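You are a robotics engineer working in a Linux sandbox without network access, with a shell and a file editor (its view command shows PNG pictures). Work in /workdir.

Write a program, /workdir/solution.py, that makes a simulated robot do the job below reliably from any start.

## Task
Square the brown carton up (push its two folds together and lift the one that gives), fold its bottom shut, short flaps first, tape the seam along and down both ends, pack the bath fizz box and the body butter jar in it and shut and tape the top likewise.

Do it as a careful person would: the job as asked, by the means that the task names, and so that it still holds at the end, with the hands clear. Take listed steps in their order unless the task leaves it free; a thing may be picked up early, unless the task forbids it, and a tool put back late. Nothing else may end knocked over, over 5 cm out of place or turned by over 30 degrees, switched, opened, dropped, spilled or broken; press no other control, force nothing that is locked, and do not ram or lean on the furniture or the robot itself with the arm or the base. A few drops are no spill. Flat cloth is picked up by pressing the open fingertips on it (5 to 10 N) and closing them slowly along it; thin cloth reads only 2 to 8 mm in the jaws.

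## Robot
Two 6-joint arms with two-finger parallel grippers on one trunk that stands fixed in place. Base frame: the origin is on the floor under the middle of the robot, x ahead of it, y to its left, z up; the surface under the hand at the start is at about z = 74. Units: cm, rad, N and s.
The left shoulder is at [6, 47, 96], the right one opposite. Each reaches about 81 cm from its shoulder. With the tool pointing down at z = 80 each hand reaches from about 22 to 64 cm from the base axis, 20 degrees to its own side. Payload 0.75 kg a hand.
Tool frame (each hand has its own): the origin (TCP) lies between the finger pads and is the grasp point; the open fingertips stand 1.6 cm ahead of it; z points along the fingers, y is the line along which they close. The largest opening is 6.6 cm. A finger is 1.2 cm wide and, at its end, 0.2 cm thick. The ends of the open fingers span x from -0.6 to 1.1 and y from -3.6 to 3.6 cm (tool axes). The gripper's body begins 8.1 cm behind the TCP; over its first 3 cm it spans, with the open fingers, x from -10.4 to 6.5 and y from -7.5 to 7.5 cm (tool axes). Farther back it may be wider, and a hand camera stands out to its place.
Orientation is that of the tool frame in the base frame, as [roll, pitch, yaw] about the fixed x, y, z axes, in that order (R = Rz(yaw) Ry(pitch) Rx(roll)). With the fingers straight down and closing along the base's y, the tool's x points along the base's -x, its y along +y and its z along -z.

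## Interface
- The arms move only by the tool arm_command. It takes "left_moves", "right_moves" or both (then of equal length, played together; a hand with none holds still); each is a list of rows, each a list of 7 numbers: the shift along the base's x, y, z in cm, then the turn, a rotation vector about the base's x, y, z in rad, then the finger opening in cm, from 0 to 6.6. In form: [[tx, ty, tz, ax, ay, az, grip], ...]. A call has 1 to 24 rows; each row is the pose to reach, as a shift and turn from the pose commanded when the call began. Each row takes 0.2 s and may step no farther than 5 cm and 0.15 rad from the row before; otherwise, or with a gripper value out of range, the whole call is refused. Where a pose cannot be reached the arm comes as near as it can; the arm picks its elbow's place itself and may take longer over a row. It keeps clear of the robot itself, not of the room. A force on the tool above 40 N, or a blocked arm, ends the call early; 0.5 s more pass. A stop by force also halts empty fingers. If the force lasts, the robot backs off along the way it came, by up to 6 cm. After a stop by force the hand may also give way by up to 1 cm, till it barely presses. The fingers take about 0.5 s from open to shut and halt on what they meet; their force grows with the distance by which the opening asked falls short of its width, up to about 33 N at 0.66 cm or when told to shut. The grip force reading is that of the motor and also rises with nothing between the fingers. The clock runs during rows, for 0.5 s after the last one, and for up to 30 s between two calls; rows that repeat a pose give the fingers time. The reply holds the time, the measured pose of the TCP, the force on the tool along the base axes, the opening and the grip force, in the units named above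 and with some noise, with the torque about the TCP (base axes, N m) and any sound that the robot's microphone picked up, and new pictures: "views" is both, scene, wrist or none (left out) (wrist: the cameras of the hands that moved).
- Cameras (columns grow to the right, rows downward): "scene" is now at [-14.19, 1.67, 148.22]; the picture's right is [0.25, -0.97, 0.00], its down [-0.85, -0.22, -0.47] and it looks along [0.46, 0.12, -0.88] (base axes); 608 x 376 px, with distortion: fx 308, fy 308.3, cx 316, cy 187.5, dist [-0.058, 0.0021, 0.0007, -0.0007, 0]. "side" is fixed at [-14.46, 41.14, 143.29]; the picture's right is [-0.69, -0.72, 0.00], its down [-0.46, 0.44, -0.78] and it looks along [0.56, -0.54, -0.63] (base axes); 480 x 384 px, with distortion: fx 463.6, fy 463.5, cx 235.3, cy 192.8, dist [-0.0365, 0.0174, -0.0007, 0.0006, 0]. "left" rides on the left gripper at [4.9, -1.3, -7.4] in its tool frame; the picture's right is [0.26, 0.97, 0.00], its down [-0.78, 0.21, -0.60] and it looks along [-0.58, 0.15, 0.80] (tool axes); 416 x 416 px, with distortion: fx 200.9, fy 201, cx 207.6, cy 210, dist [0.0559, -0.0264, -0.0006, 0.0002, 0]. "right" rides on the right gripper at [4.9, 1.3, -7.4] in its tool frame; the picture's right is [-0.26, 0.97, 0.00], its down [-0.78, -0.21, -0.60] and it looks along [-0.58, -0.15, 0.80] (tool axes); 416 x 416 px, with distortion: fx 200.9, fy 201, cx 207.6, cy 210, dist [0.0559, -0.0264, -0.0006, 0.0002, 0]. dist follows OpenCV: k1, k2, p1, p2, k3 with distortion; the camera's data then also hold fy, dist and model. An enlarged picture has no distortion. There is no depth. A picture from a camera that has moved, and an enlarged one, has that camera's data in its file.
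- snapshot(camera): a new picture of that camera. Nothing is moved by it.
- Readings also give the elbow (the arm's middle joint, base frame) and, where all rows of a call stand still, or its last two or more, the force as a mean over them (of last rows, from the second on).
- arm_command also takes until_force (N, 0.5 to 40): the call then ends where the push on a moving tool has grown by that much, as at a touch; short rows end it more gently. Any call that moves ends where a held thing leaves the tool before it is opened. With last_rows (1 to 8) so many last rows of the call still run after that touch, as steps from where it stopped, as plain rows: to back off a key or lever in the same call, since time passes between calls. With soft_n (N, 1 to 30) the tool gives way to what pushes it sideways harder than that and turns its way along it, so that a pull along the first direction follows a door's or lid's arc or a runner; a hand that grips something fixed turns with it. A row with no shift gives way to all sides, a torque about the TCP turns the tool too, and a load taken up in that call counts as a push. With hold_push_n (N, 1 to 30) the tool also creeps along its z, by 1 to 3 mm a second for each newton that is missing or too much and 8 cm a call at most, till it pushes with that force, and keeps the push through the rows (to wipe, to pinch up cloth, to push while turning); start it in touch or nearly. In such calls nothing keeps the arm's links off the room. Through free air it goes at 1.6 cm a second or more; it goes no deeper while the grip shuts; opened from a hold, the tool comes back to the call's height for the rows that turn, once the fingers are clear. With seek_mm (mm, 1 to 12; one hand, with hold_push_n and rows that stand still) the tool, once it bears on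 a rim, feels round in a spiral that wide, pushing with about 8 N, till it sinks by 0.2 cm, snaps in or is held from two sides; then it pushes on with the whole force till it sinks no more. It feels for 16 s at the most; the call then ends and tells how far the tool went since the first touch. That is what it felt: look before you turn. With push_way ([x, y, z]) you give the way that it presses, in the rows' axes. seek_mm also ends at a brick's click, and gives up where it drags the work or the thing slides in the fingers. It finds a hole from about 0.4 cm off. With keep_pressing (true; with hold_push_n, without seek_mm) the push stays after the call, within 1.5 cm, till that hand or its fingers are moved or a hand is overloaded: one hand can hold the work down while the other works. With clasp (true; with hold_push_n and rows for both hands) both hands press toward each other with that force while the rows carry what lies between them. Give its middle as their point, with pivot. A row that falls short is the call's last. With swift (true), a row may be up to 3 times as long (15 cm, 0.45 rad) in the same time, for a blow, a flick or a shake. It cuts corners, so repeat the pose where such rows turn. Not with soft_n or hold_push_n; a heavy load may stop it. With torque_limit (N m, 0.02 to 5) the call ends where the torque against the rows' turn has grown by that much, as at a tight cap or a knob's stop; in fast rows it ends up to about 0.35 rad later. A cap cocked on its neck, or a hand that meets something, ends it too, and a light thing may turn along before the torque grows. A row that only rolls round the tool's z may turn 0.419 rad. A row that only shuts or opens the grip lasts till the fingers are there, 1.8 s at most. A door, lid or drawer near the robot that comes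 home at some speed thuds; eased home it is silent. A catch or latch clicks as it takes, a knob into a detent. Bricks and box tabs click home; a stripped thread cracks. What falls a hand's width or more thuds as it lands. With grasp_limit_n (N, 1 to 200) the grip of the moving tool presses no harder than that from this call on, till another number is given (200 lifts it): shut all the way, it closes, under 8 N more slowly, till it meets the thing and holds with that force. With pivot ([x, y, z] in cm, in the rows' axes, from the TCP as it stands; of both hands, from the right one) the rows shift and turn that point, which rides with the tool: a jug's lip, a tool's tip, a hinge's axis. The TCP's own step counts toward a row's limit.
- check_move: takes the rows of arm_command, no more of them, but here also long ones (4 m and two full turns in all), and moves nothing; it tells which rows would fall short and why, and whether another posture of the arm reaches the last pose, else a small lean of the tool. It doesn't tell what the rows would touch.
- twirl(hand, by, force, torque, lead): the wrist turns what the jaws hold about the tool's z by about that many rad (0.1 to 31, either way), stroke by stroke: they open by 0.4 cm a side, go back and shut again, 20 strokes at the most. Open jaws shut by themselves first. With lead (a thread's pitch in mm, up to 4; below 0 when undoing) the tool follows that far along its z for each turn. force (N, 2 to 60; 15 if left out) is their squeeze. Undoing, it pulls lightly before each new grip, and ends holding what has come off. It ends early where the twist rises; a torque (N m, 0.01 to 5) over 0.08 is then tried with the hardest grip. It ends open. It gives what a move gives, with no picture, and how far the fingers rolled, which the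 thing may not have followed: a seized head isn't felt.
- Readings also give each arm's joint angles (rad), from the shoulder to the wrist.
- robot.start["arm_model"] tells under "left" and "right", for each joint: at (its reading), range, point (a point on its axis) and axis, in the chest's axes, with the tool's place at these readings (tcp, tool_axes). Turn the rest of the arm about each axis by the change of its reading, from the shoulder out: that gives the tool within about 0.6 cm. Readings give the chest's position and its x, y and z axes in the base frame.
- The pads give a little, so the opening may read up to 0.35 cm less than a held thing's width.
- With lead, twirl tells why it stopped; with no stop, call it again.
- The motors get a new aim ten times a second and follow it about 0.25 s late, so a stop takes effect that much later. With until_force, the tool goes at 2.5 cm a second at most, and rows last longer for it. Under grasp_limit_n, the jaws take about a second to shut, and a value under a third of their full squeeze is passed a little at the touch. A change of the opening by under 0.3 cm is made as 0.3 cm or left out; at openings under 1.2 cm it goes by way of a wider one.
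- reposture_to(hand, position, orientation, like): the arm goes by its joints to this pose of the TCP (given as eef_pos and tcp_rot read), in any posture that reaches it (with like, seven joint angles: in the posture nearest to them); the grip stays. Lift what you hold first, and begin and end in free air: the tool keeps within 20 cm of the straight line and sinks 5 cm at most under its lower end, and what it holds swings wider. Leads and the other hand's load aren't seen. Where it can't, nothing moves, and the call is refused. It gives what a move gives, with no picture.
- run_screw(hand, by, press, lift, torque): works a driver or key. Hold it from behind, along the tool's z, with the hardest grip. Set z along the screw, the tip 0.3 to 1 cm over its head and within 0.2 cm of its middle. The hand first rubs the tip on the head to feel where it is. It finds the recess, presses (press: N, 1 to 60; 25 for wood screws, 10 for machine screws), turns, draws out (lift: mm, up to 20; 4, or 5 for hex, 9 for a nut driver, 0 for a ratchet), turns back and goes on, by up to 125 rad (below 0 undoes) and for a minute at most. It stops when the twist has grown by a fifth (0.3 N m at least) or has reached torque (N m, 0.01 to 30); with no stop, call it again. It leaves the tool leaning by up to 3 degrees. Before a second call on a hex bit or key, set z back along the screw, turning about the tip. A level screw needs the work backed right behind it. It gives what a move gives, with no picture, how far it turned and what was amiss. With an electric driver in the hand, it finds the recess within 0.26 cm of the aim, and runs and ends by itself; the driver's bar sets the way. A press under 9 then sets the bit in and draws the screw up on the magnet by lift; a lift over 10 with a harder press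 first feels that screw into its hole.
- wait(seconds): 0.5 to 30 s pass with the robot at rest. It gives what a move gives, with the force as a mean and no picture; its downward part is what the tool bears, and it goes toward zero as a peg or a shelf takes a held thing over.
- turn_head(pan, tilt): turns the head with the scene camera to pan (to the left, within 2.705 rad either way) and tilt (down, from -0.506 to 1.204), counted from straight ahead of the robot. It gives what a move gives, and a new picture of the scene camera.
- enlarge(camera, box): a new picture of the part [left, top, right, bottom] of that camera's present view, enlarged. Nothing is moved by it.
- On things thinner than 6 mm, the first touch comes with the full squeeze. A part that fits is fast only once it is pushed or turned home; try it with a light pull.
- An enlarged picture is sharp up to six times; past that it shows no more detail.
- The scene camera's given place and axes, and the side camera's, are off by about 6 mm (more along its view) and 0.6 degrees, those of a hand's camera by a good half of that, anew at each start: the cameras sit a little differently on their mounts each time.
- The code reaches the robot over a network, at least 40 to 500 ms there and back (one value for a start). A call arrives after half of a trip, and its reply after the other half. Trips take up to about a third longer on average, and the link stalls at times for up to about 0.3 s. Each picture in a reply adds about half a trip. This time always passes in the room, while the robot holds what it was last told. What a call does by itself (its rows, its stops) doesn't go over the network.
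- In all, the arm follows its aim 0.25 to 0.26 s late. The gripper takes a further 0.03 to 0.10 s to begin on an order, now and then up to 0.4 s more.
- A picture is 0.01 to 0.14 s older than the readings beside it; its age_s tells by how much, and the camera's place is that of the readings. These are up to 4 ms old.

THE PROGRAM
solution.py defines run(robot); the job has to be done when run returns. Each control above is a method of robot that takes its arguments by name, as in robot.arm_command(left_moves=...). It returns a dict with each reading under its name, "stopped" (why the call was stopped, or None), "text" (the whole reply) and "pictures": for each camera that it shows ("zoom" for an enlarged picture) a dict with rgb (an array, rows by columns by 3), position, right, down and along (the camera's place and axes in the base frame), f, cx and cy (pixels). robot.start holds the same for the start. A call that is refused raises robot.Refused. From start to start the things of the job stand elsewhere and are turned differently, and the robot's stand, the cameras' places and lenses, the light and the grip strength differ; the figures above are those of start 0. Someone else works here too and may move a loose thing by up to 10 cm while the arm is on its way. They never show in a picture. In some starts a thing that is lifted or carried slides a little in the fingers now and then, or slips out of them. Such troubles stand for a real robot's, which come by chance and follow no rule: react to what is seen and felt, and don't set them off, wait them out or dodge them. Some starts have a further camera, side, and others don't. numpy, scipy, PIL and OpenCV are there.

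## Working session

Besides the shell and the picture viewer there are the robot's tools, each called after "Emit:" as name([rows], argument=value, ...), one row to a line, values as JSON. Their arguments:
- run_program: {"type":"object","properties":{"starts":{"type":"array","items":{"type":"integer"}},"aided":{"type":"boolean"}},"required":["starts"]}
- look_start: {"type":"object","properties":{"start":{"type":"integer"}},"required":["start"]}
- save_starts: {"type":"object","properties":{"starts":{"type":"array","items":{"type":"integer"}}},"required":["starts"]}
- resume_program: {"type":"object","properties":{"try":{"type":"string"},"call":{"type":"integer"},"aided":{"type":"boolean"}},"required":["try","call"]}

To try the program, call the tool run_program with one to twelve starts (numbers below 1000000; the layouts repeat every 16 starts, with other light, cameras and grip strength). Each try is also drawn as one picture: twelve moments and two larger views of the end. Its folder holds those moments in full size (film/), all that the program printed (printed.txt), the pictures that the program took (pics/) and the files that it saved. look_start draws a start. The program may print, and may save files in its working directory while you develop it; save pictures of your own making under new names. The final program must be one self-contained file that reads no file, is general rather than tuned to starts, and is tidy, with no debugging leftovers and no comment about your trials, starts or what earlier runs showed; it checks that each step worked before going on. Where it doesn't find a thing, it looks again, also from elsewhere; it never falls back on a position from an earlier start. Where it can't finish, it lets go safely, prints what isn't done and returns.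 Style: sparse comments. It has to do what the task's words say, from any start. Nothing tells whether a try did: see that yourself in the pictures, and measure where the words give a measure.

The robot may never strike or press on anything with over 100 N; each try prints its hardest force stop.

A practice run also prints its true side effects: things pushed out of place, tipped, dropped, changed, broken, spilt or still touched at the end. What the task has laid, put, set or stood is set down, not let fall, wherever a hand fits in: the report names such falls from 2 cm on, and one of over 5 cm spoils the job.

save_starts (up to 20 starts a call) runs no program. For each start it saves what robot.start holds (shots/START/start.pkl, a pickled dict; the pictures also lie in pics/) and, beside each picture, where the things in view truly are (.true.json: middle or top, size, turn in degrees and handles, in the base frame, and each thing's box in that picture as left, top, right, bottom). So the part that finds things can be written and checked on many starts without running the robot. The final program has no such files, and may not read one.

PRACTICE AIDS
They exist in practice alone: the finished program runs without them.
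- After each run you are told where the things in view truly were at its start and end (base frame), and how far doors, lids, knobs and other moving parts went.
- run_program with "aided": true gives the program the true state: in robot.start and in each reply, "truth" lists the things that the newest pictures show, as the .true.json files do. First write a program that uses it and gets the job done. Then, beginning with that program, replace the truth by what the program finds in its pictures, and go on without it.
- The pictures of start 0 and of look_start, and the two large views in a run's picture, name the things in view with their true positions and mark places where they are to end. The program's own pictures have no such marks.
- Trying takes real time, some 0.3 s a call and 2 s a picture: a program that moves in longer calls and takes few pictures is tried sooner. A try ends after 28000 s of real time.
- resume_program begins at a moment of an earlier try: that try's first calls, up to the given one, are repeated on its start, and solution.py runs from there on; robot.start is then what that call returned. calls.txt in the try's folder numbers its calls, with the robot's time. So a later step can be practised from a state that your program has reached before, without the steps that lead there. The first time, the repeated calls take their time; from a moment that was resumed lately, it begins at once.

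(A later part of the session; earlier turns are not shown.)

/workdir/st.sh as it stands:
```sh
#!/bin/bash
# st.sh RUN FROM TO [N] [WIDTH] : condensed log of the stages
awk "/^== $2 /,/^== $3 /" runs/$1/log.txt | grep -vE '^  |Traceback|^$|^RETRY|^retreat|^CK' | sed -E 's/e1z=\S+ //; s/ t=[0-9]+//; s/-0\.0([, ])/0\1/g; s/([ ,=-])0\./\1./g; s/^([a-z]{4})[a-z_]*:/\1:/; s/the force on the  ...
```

```bash
cd /workdir && ./st.sh 076_start18 7 8 70 170; wc -l dev/*.py
```

```text
== 7 turn_over
SEE carton turn_over:9 29,-2,-2,0,90,90,90,90 err .2,-.1,-.2,-2.4 F-0,-0,nan,0
SEE stance turn_over:9 29,-2,-2,0,90,90,90,90 err .2,-.1,-.2,-2.4 F-0,-0,nan,0
SEE taped turn_over:9 True err 
SEE carton pin:4 29,-2,-2,0,88,85,90,90 err .2,-.1,-.2,-2.4 F-3,-5,0,0
pin:5 c=28.6,-2.3 y-1 th=92 F[90 90 90 90] | l -6.2,-.3,9.7 e=.0,-.3,0 F=-2,16,-4 
pin:6 c=28.6,-2.3 y-1 th=92 F[90 90 90 90] | l -6.2,-.4,9.7 e=.0,-.4,0 F=3,-20,4 
pin:7 c=28.6,-2.5 y-2 th=92 F[90 90 90 90] | l -6.3,-.1,.4 e=-.1,-.3,.6 F=-2,-4,11 
bear:3 c=28.6,-2.7 y-2 th=92 F[90 90 90 90] | l -6.3,-.1,.3 e=-.1,-.5,1.3 F=-1,-2,13 
SEE carton pin:10 29,-3,-2,0,90,90,90,90 err .0,0,-.1,-2.4 F-0,-0,0,0
slid:4 c=31.3,-4.4 y-2 th=92 F[90 90 90 90] | l -5.5,-.4,.5 e=-.7,-.5,1.4 F=-8,12,11 
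SEE carton make_room:8 32,-4,-2,0,90,90,90,90 err .3,0,-.1,-2.4 F-0,-0,0,0
SEE carton pin:4 32,-4,-2,0,87,86,90,90 err .3,-.1,0,-2.4 F-3,-4,0,0
pin:5 c=31.3,-3.6 y-2 th=92 F[90 90 90 90] | l -6.4,.2,9.5 e=-.1,.2,-.2 F=-3,16,-4 
pin:6 c=31.3,-3.6 y-2 th=92 F[90 90 90 90] | l -6.3,-.3,9.7 e=-.1,-.3,0 F=-2,19,-5 
pin:7 c=31.3,-4.1 y-2 th=92 F[90 90 90 90] | l -6.4,.1,.4 e=-.2,-.4,.7 F=-0,-12,17 
bear:3 c=31.3,-4.2 y-2 th=92 F[90 90 90 90] | l -6.4,.1,.3 e=-.2,-.6,1.2 F=-1,-9,19 
SEE carton pin:10 32,-4,-3,0,90,90,90,90 err .2,0,-.7,-2.4 F-0,-0,0,0
slid:4 c=31.6,-4.2 y-2 th=92 F[90 90 90 90] | l -5.6,-.2,.5 e=-.4,-.4,1.4 F=0,-14,7 
SEE carton make_room:8 32,-4,-2,0,90,90,90,90 err .3,0,-.2,-2.4 F-0,-0,0,0
SEE carton pin:4 32,-4,-1,0,88,87,90,90 err .2,-.1,.2,-2.4 F-2,-3,0,0
pin:5 c=31.6,-4.1 y-1 th=92 F[90 90 90 90] | l -6.7,0,9.4 e=-.4,0,-.2 F=-3,18,-3 
pin:6 c=31.6,-4.1 y-1 th=92 F[90 90 90 90] | l -6.3,-.1,9.6 e=-.1,-.1,-.1 F=-3,19,-6 
pin:7 c=31.6,-4.4 y-1 th=92 F[90 90 90 90] | l -6.1,.1,.4 e=.1,-.3,.7 F=-0,-7,12 
bear:3 c=31.6,-4.7 y-1 th=92 F[90 90 90 90] | l -6.1,.1,.3 e=.2,-.5,1.2 F=-1,-12,17 
SEE carton pin:10 32,-5,-2,0,90,90,90,90 err .3,0,-.4,-2.4 F-0,-0,0,0
roll:21 c=31.6,-4.4 y-1 th=92 F[90 90 90 90] | l 17.6,20.0,18.2 e=.0,.1,-.1 F=-1,-2,4 | r 19.5,-50.2,11.1 e=-.1,.1,-.1 F=1,1,5 
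roll:21 c=31.6,-4.4 y-1 th=92 F[90 90 90 90] | l .4,14.9,9.0 e=-.2,.1,-.1 F=0,-2,4 | r .0,-15.3,9.0 e=-.1,.0,-.1 F=2,1,4 
SEE carton roll_over:22 32,-4,-1,0,90,90,90,90 err .3,-.1,.0,-2.4 F-0,-0,0,0
roll:23 c=31.6,-4.4 y-1 th=92 F[90 90 90 90] | l .4,11.0,-5.1 e=-.2,-.4,-.2 F=-7,6,5 | r .5,-11.6,-5.0 e=.3,.2,-.1 F=-5,-4,6 
roll:24 c=31.6,-4.4 y-1 th=92 F[90 90 90 90] | l .4,11.2,-5.2 e=-.1,-.1,-.3 F=6,-6,-8 | r .3,-11.8,-5.0 e=.1,.0,-.1 F=6,4,-8 
roll:25 c=31.6,-4.4 y-1 th=92 F[90 90 90 90] | l .6,9.0,-5.0 e=.1,-.1,-.1 F=-7,8,4 | r .4,-9.6,-4.9 e=.2,0,.0 F=-7,-4,6 
sque:3 c=31.6,-4.5 y-1 th=92 F[90 90 90 90] | l .8,8.5,-5.0 e=.3,.1,-.1 F=-8,13,4 | r .4,-8.8,-4.9 e=.2,-.2,.0 F=-7,-9,8 
sque:3 c=31.7,-4.5 y0 th=92 F[90 90 90 90] | l 1.0,8.5,-5.2 e=.4,.3,-.3 F=-9,14,3 | r .4,-8.8,-4.9 e=.4,-.3,0 F=-7,-12,8 
sque:3 c=31.7,-4.5 y2 th=92 F[90 90 90 90] | l 1.2,8.5,-5.4 e=.4,.6,-.5 F=-9,18,4 | r .4,-8.7,-4.9 e=.6,-.5,0 F=-7,-16,9 
sque:3 c=31.8,-4.4 y2 th=92 F[90 90 90 90] | l 1.4,8.4,-5.6 e=.6,.8,-.7 F=-10,22,4 | r .4,-8.7,-4.9 e=.7,-.6,0 F=-7,-19,10 
roll:30 c=31.2,-4.4,87.3 y4 th=92 F[90 90 90 90] pitch=-81 | l 2.0,8.3,-2.8 e=.4,.8,-.9 F=-0,10,-10 | r .4,-8.7,-2.1 e=.5,-.6,-.2 F=8,-6,-9 
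roll:34 c=31.5,-4.5,90.8 y-2 th=92 F[90 90 90 90] pitch=-69 | l 1.5,8.5,1.3 e=.6,.9,-.8 F=-2,11,-8 | r .8,-8.5,1.7 e=.5,-.5,-.3 F=8,-9,-9 
roll:34 c=31.5,-4.7,91.2 y168 th=92 pitch=-39 | l 33.9,3.5,92.3 e=.6,.7,-.2 F=-9,14,2 | r 31.5,-13.1,92.1 e=.2,-.4,-.4 F=6,-6,-9 
roll:34 c=31.5,-4.7,89.6 y163 th=92 pitch=-10 | l 34.9,3.3,91.7 e=.7,.7,-.1 F=-8,13,2 | r 31.6,-12.9,91.6 e=.1,-.2,-.3 F=1,-6,4 
roll:34 c=31.8,-5.2,87.7 y162 th=92 pitch=2 | l 35.6,3.1,91.2 e=.4,.7,-.3 F=-8,10,3 | r 31.9,-13.2,91.1 e=.1,-.2,-.4 F=5,-2,-10 
roll:34 c=32.7,-5.0,85.1 y167 th=92 pitch=3 | l 37.1,2.8,87.7 e=.6,.9,-.3 F=-9,13,4 | r 32.7,-13.4,88.5 e=.3,-.2,.4 F=-10,-12,10 
roll:34 c=33.5,-4.8,84.9 y165 th=92 | l 38.6,2.5,82.5 e=.6,.7,-.1 F=-9,12,4 | r 33.3,-13.5,83.1 e=.2,0,.5 F=-7,-7,10 
roll:37 c=33.5,-4.8,84.9 y165 th=92 | l 38.8,2.3,82.0 e=.8,.6,.0 F=3,2,4 | r 33.3,-13.6,82.3 e=.2,-.1,.3 F=-6,-6,9 
roll:48 c=33.5,-4.9,84.9 y165 th=92 | l 39.1,5.2,82.0 e=.1,.4,0 F=12,-9,-7 | r 32.1,-16.5,81.9 e=.0,.1,-.1 F=5,4,-10 
roll:49 c=33.5,-4.9,84.9 y165 th=92 | l 40.3,8.9,95.2 e=.1,.3,-.3 F=-2,-1,-6 | r 30.6,-20.3,95.4 e=-.2,.0,-.1 F=-1,0,-8 
roll:50 c=33.5,-4.9,84.9 y165 th=92 | l 51.4,2.9,112.0 e=-.2,.0,-.1 F=13,-8,-2 | r 44.8,-26.5,98.7 e=0,-.2,0 F=2,-3,-6 
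roll:50 c=33.5,-4.9,84.9 y165 th=92 | l 27.6,20.2,105.7 e=-.4,.2,.3 F=8,-8,3 | r 27.8,-28.5,105.6 e=-.2,.1,.2 F=0,0,-6 
SEE carton turn_over:14 34,-5,-13,0,90,90,90,90 err .2,.2,-177.8,-2.4 F90,90,90,90 WRONG ROLL
SEE stance turn_over:14 34,-5,-13,0,90,90,90,90 err .2,.2,-177.8,-2.4 F90,90,90,90 WRONG ROLL
Trouble: the carton does not stand top up
SEE carton turn_over:9 34,-5,-13,0,90,90,90,90 err .2,.2,-177.8,-2.4 F90,90,90,90 WRONG ROLL
SEE stance turn_over:9 34,-5,-13,0,90,90,90,90 err .2,.2,-177.8,-2.4 F90,90,90,90 WRONG ROLL
roll:21 c=33.5,-4.9,84.9 y165 th=92 | l 52.9,14.7,108.6 e=-.1,.3,-.4 F=0,-1,5 | r 44.1,-29.2,98.3 e=-.1,.0,.0 F=1,2,6 
roll:21 c=33.5,-4.9,84.9 y165 th=92 | l 36.1,10.5,98.6 e=0,.1,-.2 F=2,-1,4 | r 29.5,-18.9,98.8 e=.1,.1,-.1 F=1,3,6 
SEE carton roll_over:22 34,-5,-13,0,90,90,90,90 err .2,.2,-177.7,-2.4 F90,90,90,90 WRONG ROLL
roll:23 c=33.5,-4.9,84.9 y165 th=92 | l 35.4,7.1,84.8 e=.1,.2,0 F=-8,6,4 | r 30.4,-15.3,84.9 e=.2,.2,.0 F=-2,-3,7 
roll:24 c=33.5,-4.9,84.9 y165 th=92 | l 35.4,6.8,84.7 e=.1,-.1,-.1 F=-0,1,3 | r 30.1,-15.4,84.5 e=-.1,.1,-.3 F=2,3,-10 
roll:25 c=33.5,-4.9,84.9 y165 th=92 | l 34.7,4.5,84.9 e=-.1,-.2,.0 F=-8,7,5 | r 30.8,-13.4,84.5 e=.0,-.1,-.3 F=-5,-4,-9 
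sque:3 c=33.5,-4.9,84.9 y165 th=92 | l 34.7,3.7,84.8 e=.1,-.2,-.1 F=-7,8,5 | r 30.9,-12.6,84.6 e=.1,-.1,-.3 F=-4,-6,-7 
sque:3 c=33.9,-5.1,84.9 y162 th=92 | l 34.8,3.7,84.7 e=.2,0,-.1 F=-6,11,4 | r 31.0,-12.5,84.6 e=.1,-.2,-.3 F=-5,-10,-5 
sque:3 c=34.1,-5.2,84.9 y160 th=92 | l 35.1,3.7,84.6 e=.5,.2,-.3 F=-7,14,5 | r 31.0,-12.4,84.6 e=.1,-.3,-.3 F=-7,-15,-5 
sque:3 c=34.2,-5.2,84.9 y160 th=92 | l 35.2,3.7,84.4 e=.7,.4,-.4 F=-5,15,4 | r 31.0,-12.4,84.6 e=.0,-.4,-.3 F=-8,-18,-3 
sque:3 c=34.4,-5.1,84.9 y159 th=92 | l 35.5,3.8,84.4 e=1.0,.6,-.5 F=-4,20,4 | r 31.1,-12.2,84.6 e=.1,-.5,-.3 F=-11,-20,-2 
roll:30 c=33.9,-4.8,87.2 y159 th=92 | l 35.3,3.9,87.2 e=.9,.7,-.6 F=11,6,-8 | r 30.9,-12.0,87.1 e=-.2,-.3,-.7 F=1,-9,-13 
roll:34 c=34.2,-5.0,87.2 y158 th=92 pitch=14 | l 35.9,3.7,88.3 e=.9,.8,-.5 F=1,9,-8 | r 31.3,-12.2,88.2 e=.0,-.3,-.6 F=1,-6,-11 
roll:34 c=34.4,-5.5,87.1 y155 th=92 pitch=22 | l 36.3,3.3,89.3 e=.9,.7,-.5 F=1,8,-8 | r 31.5,-12.5,89.4 e=0,-.3,-.4 F=2,-3,-12 
roll:34 c=33.9,-5.6,88.9 y155 th=92 pitch=35 | l 36.8,3.0,92.0 e=.8,.7,-.5 F=1,8,-9 | r 31.9,-12.9,92.1 e=0,-.4,-.4 F=-6,-8,-9 
roll:34 c=33.4,-5.8,85.5 y-6 th=92 F[0 1 1 0] pitch=49 | l 3.2,8.9,6.7 e=1.0,.7,-.4 F=-9,15,2 | r -.2,-7.4,7.2 e=.1,-.4,.0 F=-10,-11,6 
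roll:34 c=32.9,-5.3,82.4 y-12 th=92 F[0 1 1 0] pitch=70 | l 3.4,8.7,2.9 e=.7,.7,-.6 F=-8,17,2 | r 1.8,-7.9,3.6 e=.3,-.4,.0 F=-9,-10,8 
    25 dev/an.py
    15 dev/clr.py
    19 dev/col.py
    19 dev/cont.py
   337 dev/core.py
   236 dev/core_old.py
   115 dev/dbg.py
    21 dev/e1.py
    88 dev/e10.py
    87 dev/e11.py
    42 dev/e12.py
    45 dev/e13.py
    64 dev/e14.py
    60 dev/e15.py
    61 dev/e16.py
    62 dev/e17.py
    83 dev/e18.py
    26 dev/e19.py
    31 dev/e2.py
    33 dev/e20.py
    17 dev/e3.py
    32 dev/e4.py
    53 dev/e5.py
    23 dev/e6.py
    19 dev/e7.py
    48 dev/e8.py
    85 dev/e9.py
    25 dev/fric.py
    15 dev/hg.py
   172 dev/hooks.py
    16 dev/jam.py
   841 dev/job.py
   725 dev/job_067.py
   764 dev/job_068.py
   764 dev/job_069.py
   819 dev/job_070.py
   829 dev/job_075.py
   575 dev/job_old.py
    24 dev/kin.py
    26 dev/lay.py
    99 dev/lib0.py
    45 dev/mock.py
    14 dev/off.py
    24 dev/poses.py
    13 dev/qmap.py
    18 dev/reach.py
    26 dev/reach2.py
     6 dev/rect.py
    21 dev/stiff.py
    27 dev/stub.py
     6 dev/t1.py
    20 dev/t2.py
    31 dev/t3.py
    28 dev/t4.py
    14 dev/t5.py
    47 dev/t6.py
    15 dev/t7.py
    59 dev/things.py
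    14 dev/tips.py
    10 dev/tq.py
   379 dev/vision.py
    58 dev/vision0.py
   360 dev/vision_067.py
    19 dev/x.py
    30 dev/x1.py
  8724 total
```

```bash
cd /workdir && cat dev/job.py
```

```text
PARK = {('left', 1): (vec(28, 20, 107), DOWN, 6.6),
        ('right', 1): (vec(28, -29, 107), turn(X, 15) @ DOWN, 6.6),
        ('right', -1): (vec(28, -29, 107), frame(turn(X, 20) @ -Z, x=X), 6.6)}
ASIDE = (vec(30, -50, 106), *PARK['right', -1][1:])
SWING, LYING_AT = vec(39, -44, 109), vec(34.5, -7, TABLE)
FAST = dict(speed=20, spin=0.65)
PLACE = {c.roll: c for c in (Carton(vec(32.5, -6, TABLE), -14, BOTTOM_UP), Carton(vec(37, -5, TABLE), -18, TOP_UP))}


def tip_at(p, R, grip=None):
    return p - TIP * R[:, 2], R, grip


def raised(pose, by):
    return pose[0] + by * Z, *pose[1:]


def inward(h, yaw, tilt):
    """A hand that leans away from the middle, with its small camera outside."""
    return turn(Z, yaw) @ frame(turn(X, -SIDE[h] * tilt) @ -Z, x=SIDE[h] * Y)


def leaning(way, tilt):
    return frame(way * np.sin(np.radians(tilt)) - Z * np.cos(np.radians(tilt)), x=-way)


def on_long_flap(c, h, angle, tilt, r=5.6, off=0.4, u=0.0):
    side = SIDE[h]
    inside, up = swept(angle, r, off)
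    return tip_at(c.at(u, side * (7.7 - inside), 0.4 + up), frame(turn(c.U, -side * tilt) @ -Z, x=-side * c.V), 0)


def about_long_flap(c, h, r, opening):
    angle = c.flaps[HANDS.index(h)]
    inside, up = swept(angle, r, 0)
    R = frame(turn(c.U, SIDE[h] * angle) @ -Z, x=-c.U)
    return tip_at(c.at(0, SIDE[h] * (7.7 - inside), 0.4 + up), R, opening)


def astride(c, angle, tilt, opening, r=5.7, ahead=0.0):
    """The right fingers about the right flap; the outer one is `ahead` of its face."""
    inside, up = swept(angle, r, 0.18 - ahead)
    R = frame(turn(c.U, tilt) @ -Z, x=-c.U)
    return tip_at(c.at(7.3, inside - 7.7, 0.4 + up) + R[:, 1] * opening / 2, R, opening)


def on_end(c, h, u, v, up, opening=6.6, lean=26):
    """Fingers spread along the carton, with the one nearer to the robot at u, v, up."""
    side = SIDE[h]
    M = turn(c.U, -13 if h == 'left' else 24) @ turn(c.V, -side * lean)
    return tip_at(c.at(u, v, up) + M @ c.U * opening / 2, frame(M @ -Z, x=M @ c.V * -side), opening)


def on_far_flap(c, angle):
    """In the end the second finger stands behind the far wall, where it keeps the carton from sliding."""
    inside, up = swept(angle, np.interp(angle, (30, 100), (5.9, 4.6)), 0.3)
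    inside += np.interp(angle, (0, 15, 45, 75), (0, 0.8, 0.8, 0))
    return on_end(c, 'right', 10.68 - inside, -0.5, up, np.interp(angle, (15, 60), (1, 5.6)),
                  np.interp(angle, (0, 60), (12, 25)))


def on_near_flap(c, angle):
    inside, up = swept(angle, 5.9, 0.3)
    return on_end(c, 'left', inside - 10.68, np.interp(angle, (40, 90), (-0.3, 2.3)), up)


def on_last_flap(c, angle, r=None):
    """The open left hand ends with a fingertip on each long flap."""
    inside, up = swept(angle, r or np.interp(angle, (-50, 30, 90), (6.2, 5.6, 4.3)), 0.3)
    M = turn(c.U, -np.interp(angle, (-60, 0, 75), (32, 20, 0))) @ turn(c.V, -np.interp(angle, (0, 80), (0, 30)))
    return tip_at(c.at(-6.5, 7.7 - inside, 0.4 + up) - 3.3 * M @ c.V, frame(M @ -Z, x=M @ -c.U), 6.6)


def seen(what, found):
    if found is None:
        raise Trouble(f'the {what} is not to be seen')
    return found


def check_unmoved(before, now):
    if np.linalg.norm(now.mid - before.mid) > 1.5 or abs(wrap(now.yaw - before.yaw)) > 6:
        raise Trouble('the carton has been moved')


def stands(c, goal, distance, yaw, skew):
    return (c.roll == goal.roll and np.linalg.norm(c.mid - goal.mid) < distance
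            and abs(c.yaw - goal.yaw) < yaw and abs(c.skew) < skew)


class Job:
    """Each step starts from a new look, so that it can be tried again."""

    def __init__(self, robot):
        self.rig = Rig(robot)
        self.eyes = Eyes(self.rig)
        self.flat = self.carton = self.span = None
        self.gun = self.gun_place = self.held = self.picked_at = None
        self.goods = {}
        self.pinned = False

    def both(self, *steps, **options):
        rig = self.rig
        rig.move({h: [step[h] for step in steps] for h in steps[0]}, **options)
        stopped = rig.read['stopped']
        for h in HANDS:
            if rig.arm[h].load and rig.read[h + '_gripper_force'] < 4:
                self.pause(1.5)
            if rig.arm[h].load and rig.opening(h) < 1:
                rig.arm[h].load = None
                raise Dropped(f'the {h} hand has lost what it held')
        if stopped:
            raise Stopped(stopped)

    def path(self, h, *poses, **options):
        self.both(*[{h: pose} for pose in poses], **options)

    def fly(self, poses):
        """Through free air; an arm that ends far off has lost its commanded pose."""
        for _ in range(2):
            self.both(poses, free=True, **FAST)
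            lost = [h for h in poses if np.linalg.norm(self.rig.lag(h)) > 1.2]
            if not lost:
                return
            for h in lost:
                self.rig.repose(h)

    def pause(self, seconds):
        self.rig.take(self.rig.robot.wait(seconds=seconds))

    def park(self, *hands):
        self.fly({h: PARK[h, np.sign(self.rig.arm[h].q[4])] for h in hands or HANDS})

    def retreat(self, *hands):
        """Draws empty hands back along their fingers and parks them; a hand that holds something only rises."""
        rig = self.rig
        for h in hands:
            loaded = rig.arm[h].load
            back = rig.pos(h) - (0 if loaded else 4) * rig.rot(h)[:, 2]
            grip = 0 if loaded else max(rig.opening(h) + 1, 3)
            with suppress(Trouble):
                rig.move({h: [(rig.pos(h), None, grip), (back, None, None)]}, speed=5, grasp_limit_n=12 if loaded and h == 'left' else 200)
                rig.go(h, vec(*back[:2], max(back[2], 112 if loaded and h == 'right' else 103)), speed=10)
        for h in hands:
            if not rig.arm[h].load:
                rig.repose(h)
                rig.swing({h: PARK[h, 1]}, 1, **FAST)
        self.pinned &= 'left' not in hands

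    def persist(self, step, hands):
        for tries_left in (3, 2, 1, 0):
            try:
                return step()
            except Trouble:
                if not tries_left:
                    raise
                self.retreat(*hands)

    def pinch(self, across):
        """How far the two hands are held apart against their aims."""
        return (self.rig.lag('left') - self.rig.lag('right')) @ across

    def squeeze(self, hands, across, first, last, force):
        """Brings the hands together step by step; the gap at which they press, or None."""
        for gap in np.arange(first, last, -0.2):
            self.both(hands(gap), speed=2)
            pinch = self.pinch(across)
            if pinch > force / 10 or pinch > 0.3 and (self.rig.force('left') - self.rig.force('right')) @ across > 2 * force:
                return gap

    def touch_down(self, hands):
        """The heights, as they are read, at which the fingertips meet the table."""
        rig, height, floor = self.rig, dict.fromkeys(HANDS, 1.5), {}
        while len(floor) < 2:
            before = {h: rig.tip(h)[2] for h in HANDS if h not in floor}
            for h in before:
                height[h] -= 0.2
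            self.both(hands(height), speed=2)
            for h, z in before.items():
                pressing = rig.lag(h)[2] > 0.2 or rig.force(h)[2] > 12
                if pressing and z - rig.tip(h)[2] < 0.07 or rig.force(h)[2] > 18 or height[h] < -1.5:
                    floor[h] = rig.tip(h)[2] - TABLE
        return floor

    def look(self, flaps=None, loose=OPEN):
        guess = replace(self.carton, flaps=flaps or self.carton.flaps)
        self.carton = seen('carton', self.eyes.carton(guess, loose))
        return self.carton

    def look_flat(self):
        self.flat = seen('flat carton', self.eyes.flat(self.flat))
        return self.flat

    def look_for(self, name):
        good = self.eyes.good(name, self.goods.get(name))
        if good is None:
            self.fly({'left': (vec(26, 40, 110), DOWN, 6.6)})
            good = self.eyes.good(name)
            self.park('left')
        self.goods[name] = seen(name, good)
        return good

    def survey(self):
        for h in HANDS:
            self.rig.repose(h)
        self.rig.swing({'right': ASIDE}, -1, **FAST)
        self.park('left')
        self.eyes.calibrate()
        box, jar = self.look_for('box'), self.look_for('jar')
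        p, R = self.gun = self.gun_place = seen('tape gun', self.eyes.gun())
        goods = min(jar.top[1] - 2.9, box.top[1] - np.abs(heading(box.yaw))[:2] @ (2.4, 6.3))
        self.span = (p + R @ vec(12.9, 2.6, 0))[1] + 5.4, goods

    def drag(self, flat, goal, angle):
        """Slides and turns the flat carton under two fingertips."""
        across = heading(90 - angle / 2)
        reach = 1 / np.max(np.abs(turn(Z, -flat.yaw) @ across)[:2] / (13, 8.5))

        def hands(k, z):
            mid, arm = flat.mid + (goal - flat.mid) * k, turn(Z, angle * k) @ across * reach
            return {h: tip_at(mid + s * arm + z * Z, inward(h, 0, 22), 0) for h, s in SIDE.items()}

        self.fly(hands(0, 12))
        self.both(hands(0, 2.5))
        check_unmoved(flat, self.look_flat())
        self.flat = Flat(goal, flat.yaw + angle)
        press = dict(hold_push_n=4, push_way=[0, 0, -1])
        self.both(*[hands(0, 2.5)] * 10, **press)
        self.both(*[hands(k, 2.5) for k in np.linspace(0, 1, 7)[1:]], speed=7, **press)
        self.both(hands(1, 6), speed=6)
        for h in HANDS:
            self.rig.repose(h)
        self.both(hands(1, 14), speed=20)
        self.park()

    def arrange(self):
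        """Brings the flat carton between the hands, with a fold toward each."""
        right, left = self.span
        low, high = right + 22.5, left - 30
        goal = vec(34, min(max(low, -10), high) if low < high else (low + high) / 2, TABLE)
        middle = vec(38.5, (left + right) / 2, TABLE)
        for _ in range(6):
            flat = self.look_flat()
            angle = wrap(-90 - flat.yaw)
            if abs(angle) < 7 and np.all(np.abs(flat.mid - goal)[:2] < (3, 1.5)):
                return flat
            if abs(angle) > 35 and np.linalg.norm(flat.mid - middle) > 3:
                self.drag(flat, middle, 0)
            else:
                self.drag(flat, goal if abs(angle) < 110 else middle, np.clip(angle, -100, 100))
        raise Trouble('the flat carton does not slide into place')

    def lift_fold(self, flat, rise):
        """Pushes the folds together, level with their creases, and lifts the right one. True if it gave."""
        rig, yaw = self.rig, flat.yaw + 90
        V = heading(yaw + 90)

        def folds(y, height, up=0.0):
            return {h: tip_at(flat.mid + SIDE[h] * y * V + (height[h] + up * (h == 'right')) * Z, inward(h, yaw, 22), 0)
                    for h in HANDS}

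        def apart():
            return np.linalg.norm(rig.tip('left') - rig.tip('right'))

        high, low = dict.fromkeys(HANDS, 12), dict.fromkeys(HANDS, 1.75)
        self.fly(folds(20.2, high))
        self.both(folds(20.2, {h: 4 for h in HANDS}))
        check_unmoved(flat, self.look_flat())
        self.both(folds(20.2, low))
        rig.settle(*HANDS)
        floor = self.touch_down(lambda height: folds(20.2, height))
        self.both(folds(19.9, {h: z + 0.4 for h, z in floor.items()}, 0.3), folds(19.2, floor, rise), speed=2)
        pushed = y = self.squeeze(lambda y: folds(y, floor, rise), V, 18.6, 16.3, 20)
        if pushed:
            flat_span, pinch = apart(), self.pinch(V)
            for up, share in ((1.5, 1), (3, 1), (4.3, 0.9), (5.4, 0.8), (6.4, 0.7), (7.2, 0.6)):
                y -= np.clip((pinch * share - self.pinch(V)) / 2, 0, 0.5) + up / 50
                self.both(folds(y, floor, rise + up), speed=2.5)
            if 0.55 < flat_span - apart() < 2.8:
                return True
            self.both(folds(pushed + 0.4, floor, rise + 0.5), speed=3)
        self.both(folds(20, low), folds(20, high), speed=8)
        self.park()
        return False

    def bend_square(self, flat):
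        """Carries the two folds on till the carton is past square, and lays it on a short wall."""
        rig, yaw = self.rig, flat.yaw + 90
        U, V = heading(yaw), heading(yaw + 90)

        def folds(corner, rise, k=1.0, under=1.0, inside=0.1):
            slopes = rise, corner - rise
            tilts = np.interp(rise, (10, 65), (22, 40)), np.interp(rise, (25, 65, 76), (22, 38, 50))
            foot = (flat.mid - 3 * V) * (1 - k) + (LYING_AT + 7.5 * V) * k
            poses = {}
            for (h, side), wall, slope, tilt in zip(SIDE.items(), (21, 15), slopes, tilts):
                fold = foot + turn(U, side * slope) @ V * side * wall + side * V * (corner / 400 - inside)
                R = inward(h, yaw, tilt)
                below = turn(U, -side * min(tilt, 90 - slope)) @ -Z * under
                poses[h] = tip_at(fold + below + 0.6 * R[:, 0], R, 0)
            return poses

        off = {h: rig.pos(h) - pose[0] for h, pose in folds(29, 0, 0, 0, 0).items()}

        def carry(*state):
            self.both({h: (p + off[h], R, 0) for h, (p, R, _) in folds(*state).items()}, speed=5)
            for h in HANDS:
                if rig.force(h)[2] > 15:
                    off[h] += 0.7 * rig.lag(h)[2] * Z

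        for corner in (37, 46, 56, 68, 80, 92, 104, 114, 122, 127, 130, 133, 136, 139, 142):
            carry(corner, np.interp(corner, (29, 60, 135), (0, 20, 67)), np.interp(corner, (45, 114), (0, 1)),
                  np.interp(corner, (29, 56, 92, 122), (0, 0.5, 0.8, 1.6)), np.interp(corner, (35, 60), (0.4, 0.1)))
            if corner > 120 and self.pinch(V) > 0.6:
                break
        self.pause(20)
        for corner, rise in ((124, 69), (114, 72), (106, 76), (100, 80), (95, 84)):
            carry(corner, rise, 1, np.interp(corner, (95, 114), (0.8, 1.6)))
        left, right = (rig.arm[h].p for h in HANDS)
        self.both({'left': (left + V, None, None), 'right': (right - 4 * V, None, None)}, speed=3)
        self.both({'left': (left + 9 * V + 8 * Z, None, None), 'right': (right - 9 * V + 22 * Z, None, None)}, speed=20)
        self.park()

    def square_up(self):
        for rise in (0.4, 0.25, 0.55, 0.4, 0.1, 0.3):
            self.carton = self.carton and self.eyes.carton(self.carton)
            if self.carton:
                return
            flat = self.arrange()
            if self.lift_fold(flat, rise):
                self.carton = Carton(LYING_AT, flat.yaw + 90, LYING, 5)
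                self.bend_square(flat)
        raise Trouble('the carton does not open')

    def roll_over(self, first, goal, grasp, thumb, lean, force):
        """Clasps the long walls and turns the carton to the goal; a shut hand serves as a pivot."""
        rig, start = self.rig, self.carton
        angle, soft = goal.roll - first, first == LYING
        outline = np.array([(u, 0, z) for u in (-11.9 if soft else -4.5, 11.9) for z in (-10.85, 10.85)])
        wide = 8 * np.tan(np.radians(min(abs(start.skew), 35))) * (start.roll == LYING)
< truncated lines 342-518 >
...last_flap(c, a) for a in range(-75, 91, 15)], speed=6)
        self.path('left', raised(on_last_flap(c, 90), -1), speed=3)
        c = self.look((88, 88, 90, 90), (15, 4, 0, 0))
        if c.flaps[0] < 45:
            raise Trouble('the left flap is not down')
        self.pinned = True
        self.bear_down()
        self.rig.shift('right', -0.4 * Z)
        for _ in range(2):
            if not stands(c, PLACE[c.roll], 1.3, 5, 90):
                self.slide(*HANDS)
                c = self.look()
        self.path('right', astride(c, 90, 35, 2.5, 5, -3), astride(c, 90, 35, 2.5, 0, -12), speed=10)
        self.park('right')

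    def slide(self, *hands):
        """Brings the shut carton to its place under the hands that press on it."""
        c, goal, arm = self.carton, PLACE[self.carton.roll], self.rig.arm
        spin = turn(Z, goal.yaw - c.yaw)
        self.both({h: (goal.mid + spin @ (arm[h].p - c.mid), spin @ arm[h].R, None) for h in hands}, speed=2.5, spin=0.15)
        self.carton = replace(goal, flaps=c.flaps)

    def bear_down(self):
        missing = 1.3 - self.rig.lag('left')[2]
        if missing > 0.3:
            self.path('left', raised((self.rig.arm['left'].p, None, None), -missing), speed=3)

    def pin(self):
        """Sees to it that the left hand keeps both long flaps down."""
        if not self.pinned or min(self.look(loose=(6, 6, 0, 0)).flaps[:2]) < 65:
            self.retreat('left')
            c = self.look(loose=(15, 15, 0, 0))
            self.fly({'left': raised(on_last_flap(c, 90), 9)})
            self.rig.settle('left')
            self.path('left', raised(on_last_flap(c, 90), -1), speed=4)
            self.pinned = True
        self.bear_down()
        return self.look(SHUT)

    def make_room(self):
        """Pins the shut carton, and slides it back if it has strayed or is too near to the robot."""
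        for tries_left in (2, 1, 0):
            c = self.pin()
            goal = PLACE[c.roll]
            if c.mid[0] > goal.mid[0] - 1.4 and (stands(c, goal, 3, 9, 90) or not tries_left):
                return c
            self.slide('left')
            self.pinned = abs(self.look().yaw - goal.yaw) < 8
        raise Trouble('the carton is too near to the robot')

    def gauge(self, edge_on=False):
        """Measures how the gun sits in the right hand; seen edge on, it only shows how far it is to one side."""
        origin, G = seen('gun in the hand', self.eyes.held_gun(self.rig.pos('right'), self.rig.rot('right')))
        if edge_on:
            old, side = self.held[0] + self.held[1] @ ROLLER, self.held[1][:, 2]
            origin, G = self.held[0] + side * (side @ (origin + G @ ROLLER - old)), self.held[1]
        self.held = origin, G

    def on_handle(self, gun, pitch, up=0.0, grip=0.0):
        """The right hand on the gun's handle, which is raised while the head rests on the table."""
        origin, G = gun
        head, q = vec(24, 0, -2.9), self.rig.arm['right'].ik(origin + G @ GRIP, G @ frame(-Z, x=X), 1, 0.3)
        roll = 0 if q is None else np.sign(q[5]) * np.interp(abs(q[5]), (2.6, 3), (0, 10))
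        p = origin + G @ (head + turn(Y, pitch) @ (GRIP - head))
        return p + up * Z, G @ frame(turn(X, roll * np.interp(pitch, (0, 15), (1, 0.4))) @ -Z, x=X), grip

    def swing_gun(self, roll):
        """Turns the hanging gun round, clear of everything, till the last joint is near this angle."""
        arm = self.rig.arm['right']
        q = arm.ik(SWING, DOWN)
        self.path('right', *[(*arm.fk(np.r_[q[:5], k]), 0) for k in np.linspace(arm.q[5], roll, 4)[1:]],
                  free=True, **FAST)

    def look_for_gun(self):
        """A gun that someone has moved has its place there from then on."""
        gun = seen('tape gun', self.eyes.gun(self.gun))
        if self.gun and np.linalg.norm(gun[0] - self.gun[0]) > 3:
            self.gun_place = gun
        self.gun = gun
        return gun

    def take_gun(self):
        """A light grip lets the gun tip till its handle bears on the hand; then it sits firmly."""
        rig, arm = self.rig, self.rig.arm['right']
        self.fly({'right': ASIDE})
        gun = self.look_for_gun()
        p, R, _ = above = self.on_handle(gun, 0, 16, 5.5)
        q = arm.ik(p, R, 1, 0.3)
        if q is None:
            raise Trouble('the tape gun is out of reach')
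        self.fly({'right': (*arm.fk((arm.q + q) / 2), 5.5)})
        self.fly({'right': above})
        self.path('right', self.on_handle(gun, 0, 6, 5.5))
        rig.settle('right')
        if not self.eyes.gun_stays(gun):
            raise Trouble('the tape gun has been moved')
        self.gun = None
        self.path('right', self.on_handle(gun, 0, 0, 5.5), speed=6)
        self.path('right', self.on_handle(gun, 0), grasp_limit_n=14)
        self.pause(1)
        if rig.opening('right') < 1.5:
            raise Trouble('the handle is not in the hand')
        self.held = -TIPPED @ HELD_AT, TIPPED
        self.path('right', *[self.on_handle(gun, pitch) for pitch in range(10, 51, 10)], speed=6)
        arm.load = 3.5, self.held[0] + TIPPED @ vec(10, 1.5, 0)
        self.path('right', self.on_handle(gun, 50, 3), speed=4)
        self.path('right', self.on_handle(gun, 50, 4), grasp_limit_n=200, speed=2)
        p, R, _ = self.on_handle(gun, 50, 10)
        self.path('right', (p, R, 0), (SWING, R, 0))

    def lay_gun_down(self):
        rig, (origin, G) = self.rig, self.gun_place
        gun = origin + G @ X * (GRIP + self.held[1].T @ self.held[0])[0] * -0.8, G
        above = self.on_handle(gun, 50, 12)
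        self.swing_gun(rig.arm['right'].ik(*above[:2], 1, 0.3)[5])
        self.fly({'right': above})
        self.path('right', self.on_handle(gun, 50, 5), speed=8)
        rig.settle('right')
        self.path('right', self.on_handle(gun, 50), speed=4)
        rig.arm['right'].load = None
        self.path('right', *[self.on_handle(gun, pitch) for pitch in range(40, -1, -10)], speed=6)
        self.path('right', self.on_handle(gun, 0, -0.5), *[self.on_handle(gun, 0, -0.5, 5.5)] * 2)
        self.path('right', self.on_handle(gun, 0, 16, 5.5))
        self.fly({'right': ASIDE})

    def put_gun_back(self):
        if not self.rig.arm['right'].load:
            self.take_gun()
        self.lay_gun_down()
        origin, G = self.gun = seen('tape gun', self.eyes.gun(self.gun_place))
        off = origin - self.gun_place[0] + (G - self.gun_place[1]) @ vec(9, 0, 0)
        if np.linalg.norm(off) > 4 or G[:, 0] @ self.gun_place[1][:, 0] < 0.93:
            raise Trouble('the tape gun is not back in its place')

    def tape(self):
        """Runs the gun up the far end, along the seam and down the near end."""
        rig = self.rig
        if not rig.arm['right'].load:
            self.take_gun()
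        self.swing_gun(-1.5)
        c = self.make_room()

        def roller(u, up, lean, v=0.0):
            R = turn(Z, c.yaw) @ turn(Y, 90 - lean) @ turn(X, 90) @ self.held[1].T
            return c.at(u, v, up) - R @ (self.held[0] + self.held[1] @ ROLLER), R, 0

        def run(*points, speed=3):
            self.path('right', *[roller(*point) for point in points], speed=speed)

        def place(*point):
            rig.settle('right')
            self.gauge(edge_on=point[0] > 0)
            run(point)
            rig.settle('right')

        def on_wall(side, u, heights, lean):
            """The torque at the wrist tells how hard the roller presses."""
            for up in heights:
                pressed.append(u)
                if rig.lag('right')[2] < 1.2:
                    run((side * u, up, lean, 0.6 * side))
                missing = 0.95 + side * vec(*rig.read['right_ft_torque']) @ c.V
                if missing > 0 and (side < 0 or up > heights[0]):
                    u -= min(2.5 * missing, 0.8)
                    run((side * u, up, lean, 0.6 * side))
                yield listen()

        def on_top(up, *points):
            for u, lean in points:
                run((u, up, lean), speed=4)
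                up += np.clip(rig.lag('right')[2] - 1.8, -0.8, 0.8)
                if rig.lag('right') @ c.U > 2 or vec(*rig.read['right_ft_torque']) @ c.V < -1.3:
                    raise Trouble('the roller has caught')
            return up

        def steady(u, up):
            return tip_at(c.at(u, 5.3, up), turn(c.U, -40) @ frame(turn(c.V, 5) @ -Z, x=-c.U), 0)

        def listen():
            heard, rig.heard = rig.heard, ''
            return heard

        clear, pressed = 95 - c.at(0, 0, 0)[2], []
        self.fly({'right': roller(12, clear, 3, -24)})
        self.gauge()
        run((14.5, 3, 3, -12), (14.5, -4.8, 3), speed=10)
        place(14, -5, 3, 0.3)
        listen()
        sounds = [*on_wall(1, 8.7, (-5, -2.8, 0.2), 0)]
        u = pressed[-1] + 0.2
        run((u + 2.2, 0.9, 2), (u + 2.7, 3.8, 6), (u, 3.4, 3))
        up = on_top(0, (u, 2), (6, 1), (2, 0))
        sounds.append(listen())
        self.pinned = False
        rig.shift('left', 3 * Z, speed=6)
        self.path('left', tip_at(c.at(-6, 3, 4), frame(turn(c.V, -10) @ -Z, x=-c.U), 0), steady(-5, 4), steady(1, 3))
        self.path('left', steady(1, -1.2), speed=4)
        self.bear_down()
        up = on_top(up, (-4, 2), (-10, 6))
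        run((-11.3, up + 0.3, 10), (-12.8, 1, 15), (-14, 1.5, 30))
        sounds.append(listen())
        run((-14, 0.2, 60), speed=5)
        for first in (-0.5, -1.6):
            place(-13.3, first, 60, -0.4)
            run((-9.3, first, 60, -0.6))
            if rig.lag('right')[2] < 0.75:
                break
            run((-14, first, 60))
        sounds += on_wall(-1, 9.3, np.linspace(first, -2.9, 3), 60)
        run((-13.5, -2.5, 57), (-15, 4, 45), speed=6)
        self.path('left', steady(1, 3), raised(steady(1, 3), 6))
        self.park('left')
        run((-10, max(4, clear - 5), 25, -4), (4, clear, 0, -20), speed=14)
        self.gauge()
        c = self.look(loose=(6, 6, 0, 0))
        unbroken = 'rip' in sounds[0] + sounds[1] and 'snap' not in ''.join(sounds[2:6])
        if not unbroken or min(c.flaps[:2]) < 70 or not self.eyes.taped(c):
            raise Trouble('the strip of tape is not whole')
        self.carton = replace(c, flaps=SHUT)

    def pick(self, name, good, tilt, off, force):
        """Takes a thing by its top with the left hand, which leans back by `tilt`."""
        rig, arm = self.rig, self.rig.arm['left']
        away = unit((good.top - arm.shoulder) * (1, 1, 0))
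        way = turn(Z, 60) @ away if name == 'jar' else heading(good.yaw) * np.sign(heading(good.yaw) @ away)
        behind = 2.5 * way * (name == 'jar')
        p = good.top - 0.6 * Z + off * way
        self.fly({'left': (vec(*p[:2], 97), leaning(way, tilt), 6.6)})
        self.path('left', (p + 4 * Z - behind, None, None))
        rig.settle('left')
        error = seen(name, self.eyes.close_up(name, good)).top - good.top
        p += error - way * (error @ way) * (name == 'box') - error[2] / 2 * Z
        self.path('left', (p + 3.5 * Z - behind, None, None), speed=4)
        rig.settle('left')
        self.path('left', (p - behind, None, None), (p, None, None), speed=4)
        self.path('left', (None, None, 0), grasp_limit_n=force)
        self.pause(0.5)
        if rig.opening('left') < 4:
            raise Trouble(f'the {name} is not in the hand')
        arm.load, self.picked_at = (1.5, np.zeros(3)), (p, arm.R, 0)
        self.path('left', (vec(*p[:2], 97), None, None), speed=10)

    def release(self):
        self.rig.arm['left'].load = None
        self.path('left', (None, None, min(6.6, self.rig.opening('left') + 1)), grasp_limit_n=200)

    def pack(self, name, tilt, off, force, u, v, slide):
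        rig, c = self.rig, self.carton

        def inside(du, dv, up):
            return c.at(u + off + du, v + dv, up - 8.3 + self.goods[name].height), leaning(c.U, tilt), None

        def in_place(good):
            """The box has to leave room for the jar."""
            return good and (name == 'jar' or (good.top - c.mid) @ (c.U + 0.4 * c.V) < -2.3)

        if not rig.arm['left'].load:
            room = min(self.goods['box'].top[1], self.goods['jar'].top[1] - 2.5) - 16.5
            self.shove(replace(PLACE[TOP_UP], mid=PLACE[TOP_UP].mid + np.clip(room, -3.7, 0) * (X + Y)))
            c = self.carton
            good = self.eyes.packed(name, c)
            if in_place(good):
                return
            self.pick(name, good or self.look_for(name), tilt, off, force)
        self.path('left', inside(0, 4 - v, 18))
        rig.settle('left')
        c = self.look()
        self.path('left', inside(0, 0, 6), speed=8)
        self.path('left', inside(slide, 0, 5.7), inside(slide, 0, 0), speed=4)
        self.release()
        self.path('left', inside(slide / 2, 0, 6), speed=6)
        self.path('left', inside(-1, 4 - v, 16))
        self.park('left')
        c = self.look()
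        if not in_place(self.eyes.packed(name, c)):
            raise Trouble(f'the {name} is not in its place in the carton')

    def pack_box(self):
        self.pack('box', 12, 0.8, 20, -2.4, -2.2, -0.8)

    def pack_jar(self):
        self.pack('jar', 30, 0, 13, 6.2, 2.2, 1.4)

    def let_go(self):
        """Sets down what the hands still hold, and clears them away."""
        self.retreat(*HANDS)
        if self.rig.arm['right'].load:
            self.lay_gun_down()
        if self.rig.arm['left'].load:
            self.path('left', raised(self.picked_at, 18))
            self.path('left', self.picked_at, speed=5)
            self.release()
            self.retreat('left')

    def steps(self):
        """What is to be done: the goal, a step toward it, and the hands that back off if it goes wrong."""
        def shut(end):
            return [(f'fold the {end} shut', self.fold_three_flaps, HANDS),
                    (f'fold the {end} shut', self.fold_left_flap, ['left']),
                    (f'tape the {end}', self.tape, ['right']),
                    ('put the tape gun back', self.put_gun_back, ['right'])]

        return [('find the things', self.survey, HANDS),
                ('square the carton up', self.square_up, HANDS),
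                ('stand it bottom up', self.stand_up, HANDS),
                *shut('bottom'),
                ('turn it over', self.turn_over, HANDS),
                ('pack the bath fizz box', self.pack_box, HANDS),
                ('pack the body butter jar', self.pack_jar, HANDS),
                *shut('top')]


def run(robot):
    job = Job(robot)
    steps = job.steps()
    for i, (_, step, hands) in enumerate(steps):
        try:
            job.persist(step, hands)
        except (Trouble, robot.Refused) as trouble:
            print(f'Stopped: {trouble}. Not done:', ', '.join(dict.fromkeys(goal for goal, *_ in steps[i:])))
            with suppress(Trouble, robot.Refused):
                job.let_go()
            return
    print('The carton is packed and taped.')
```

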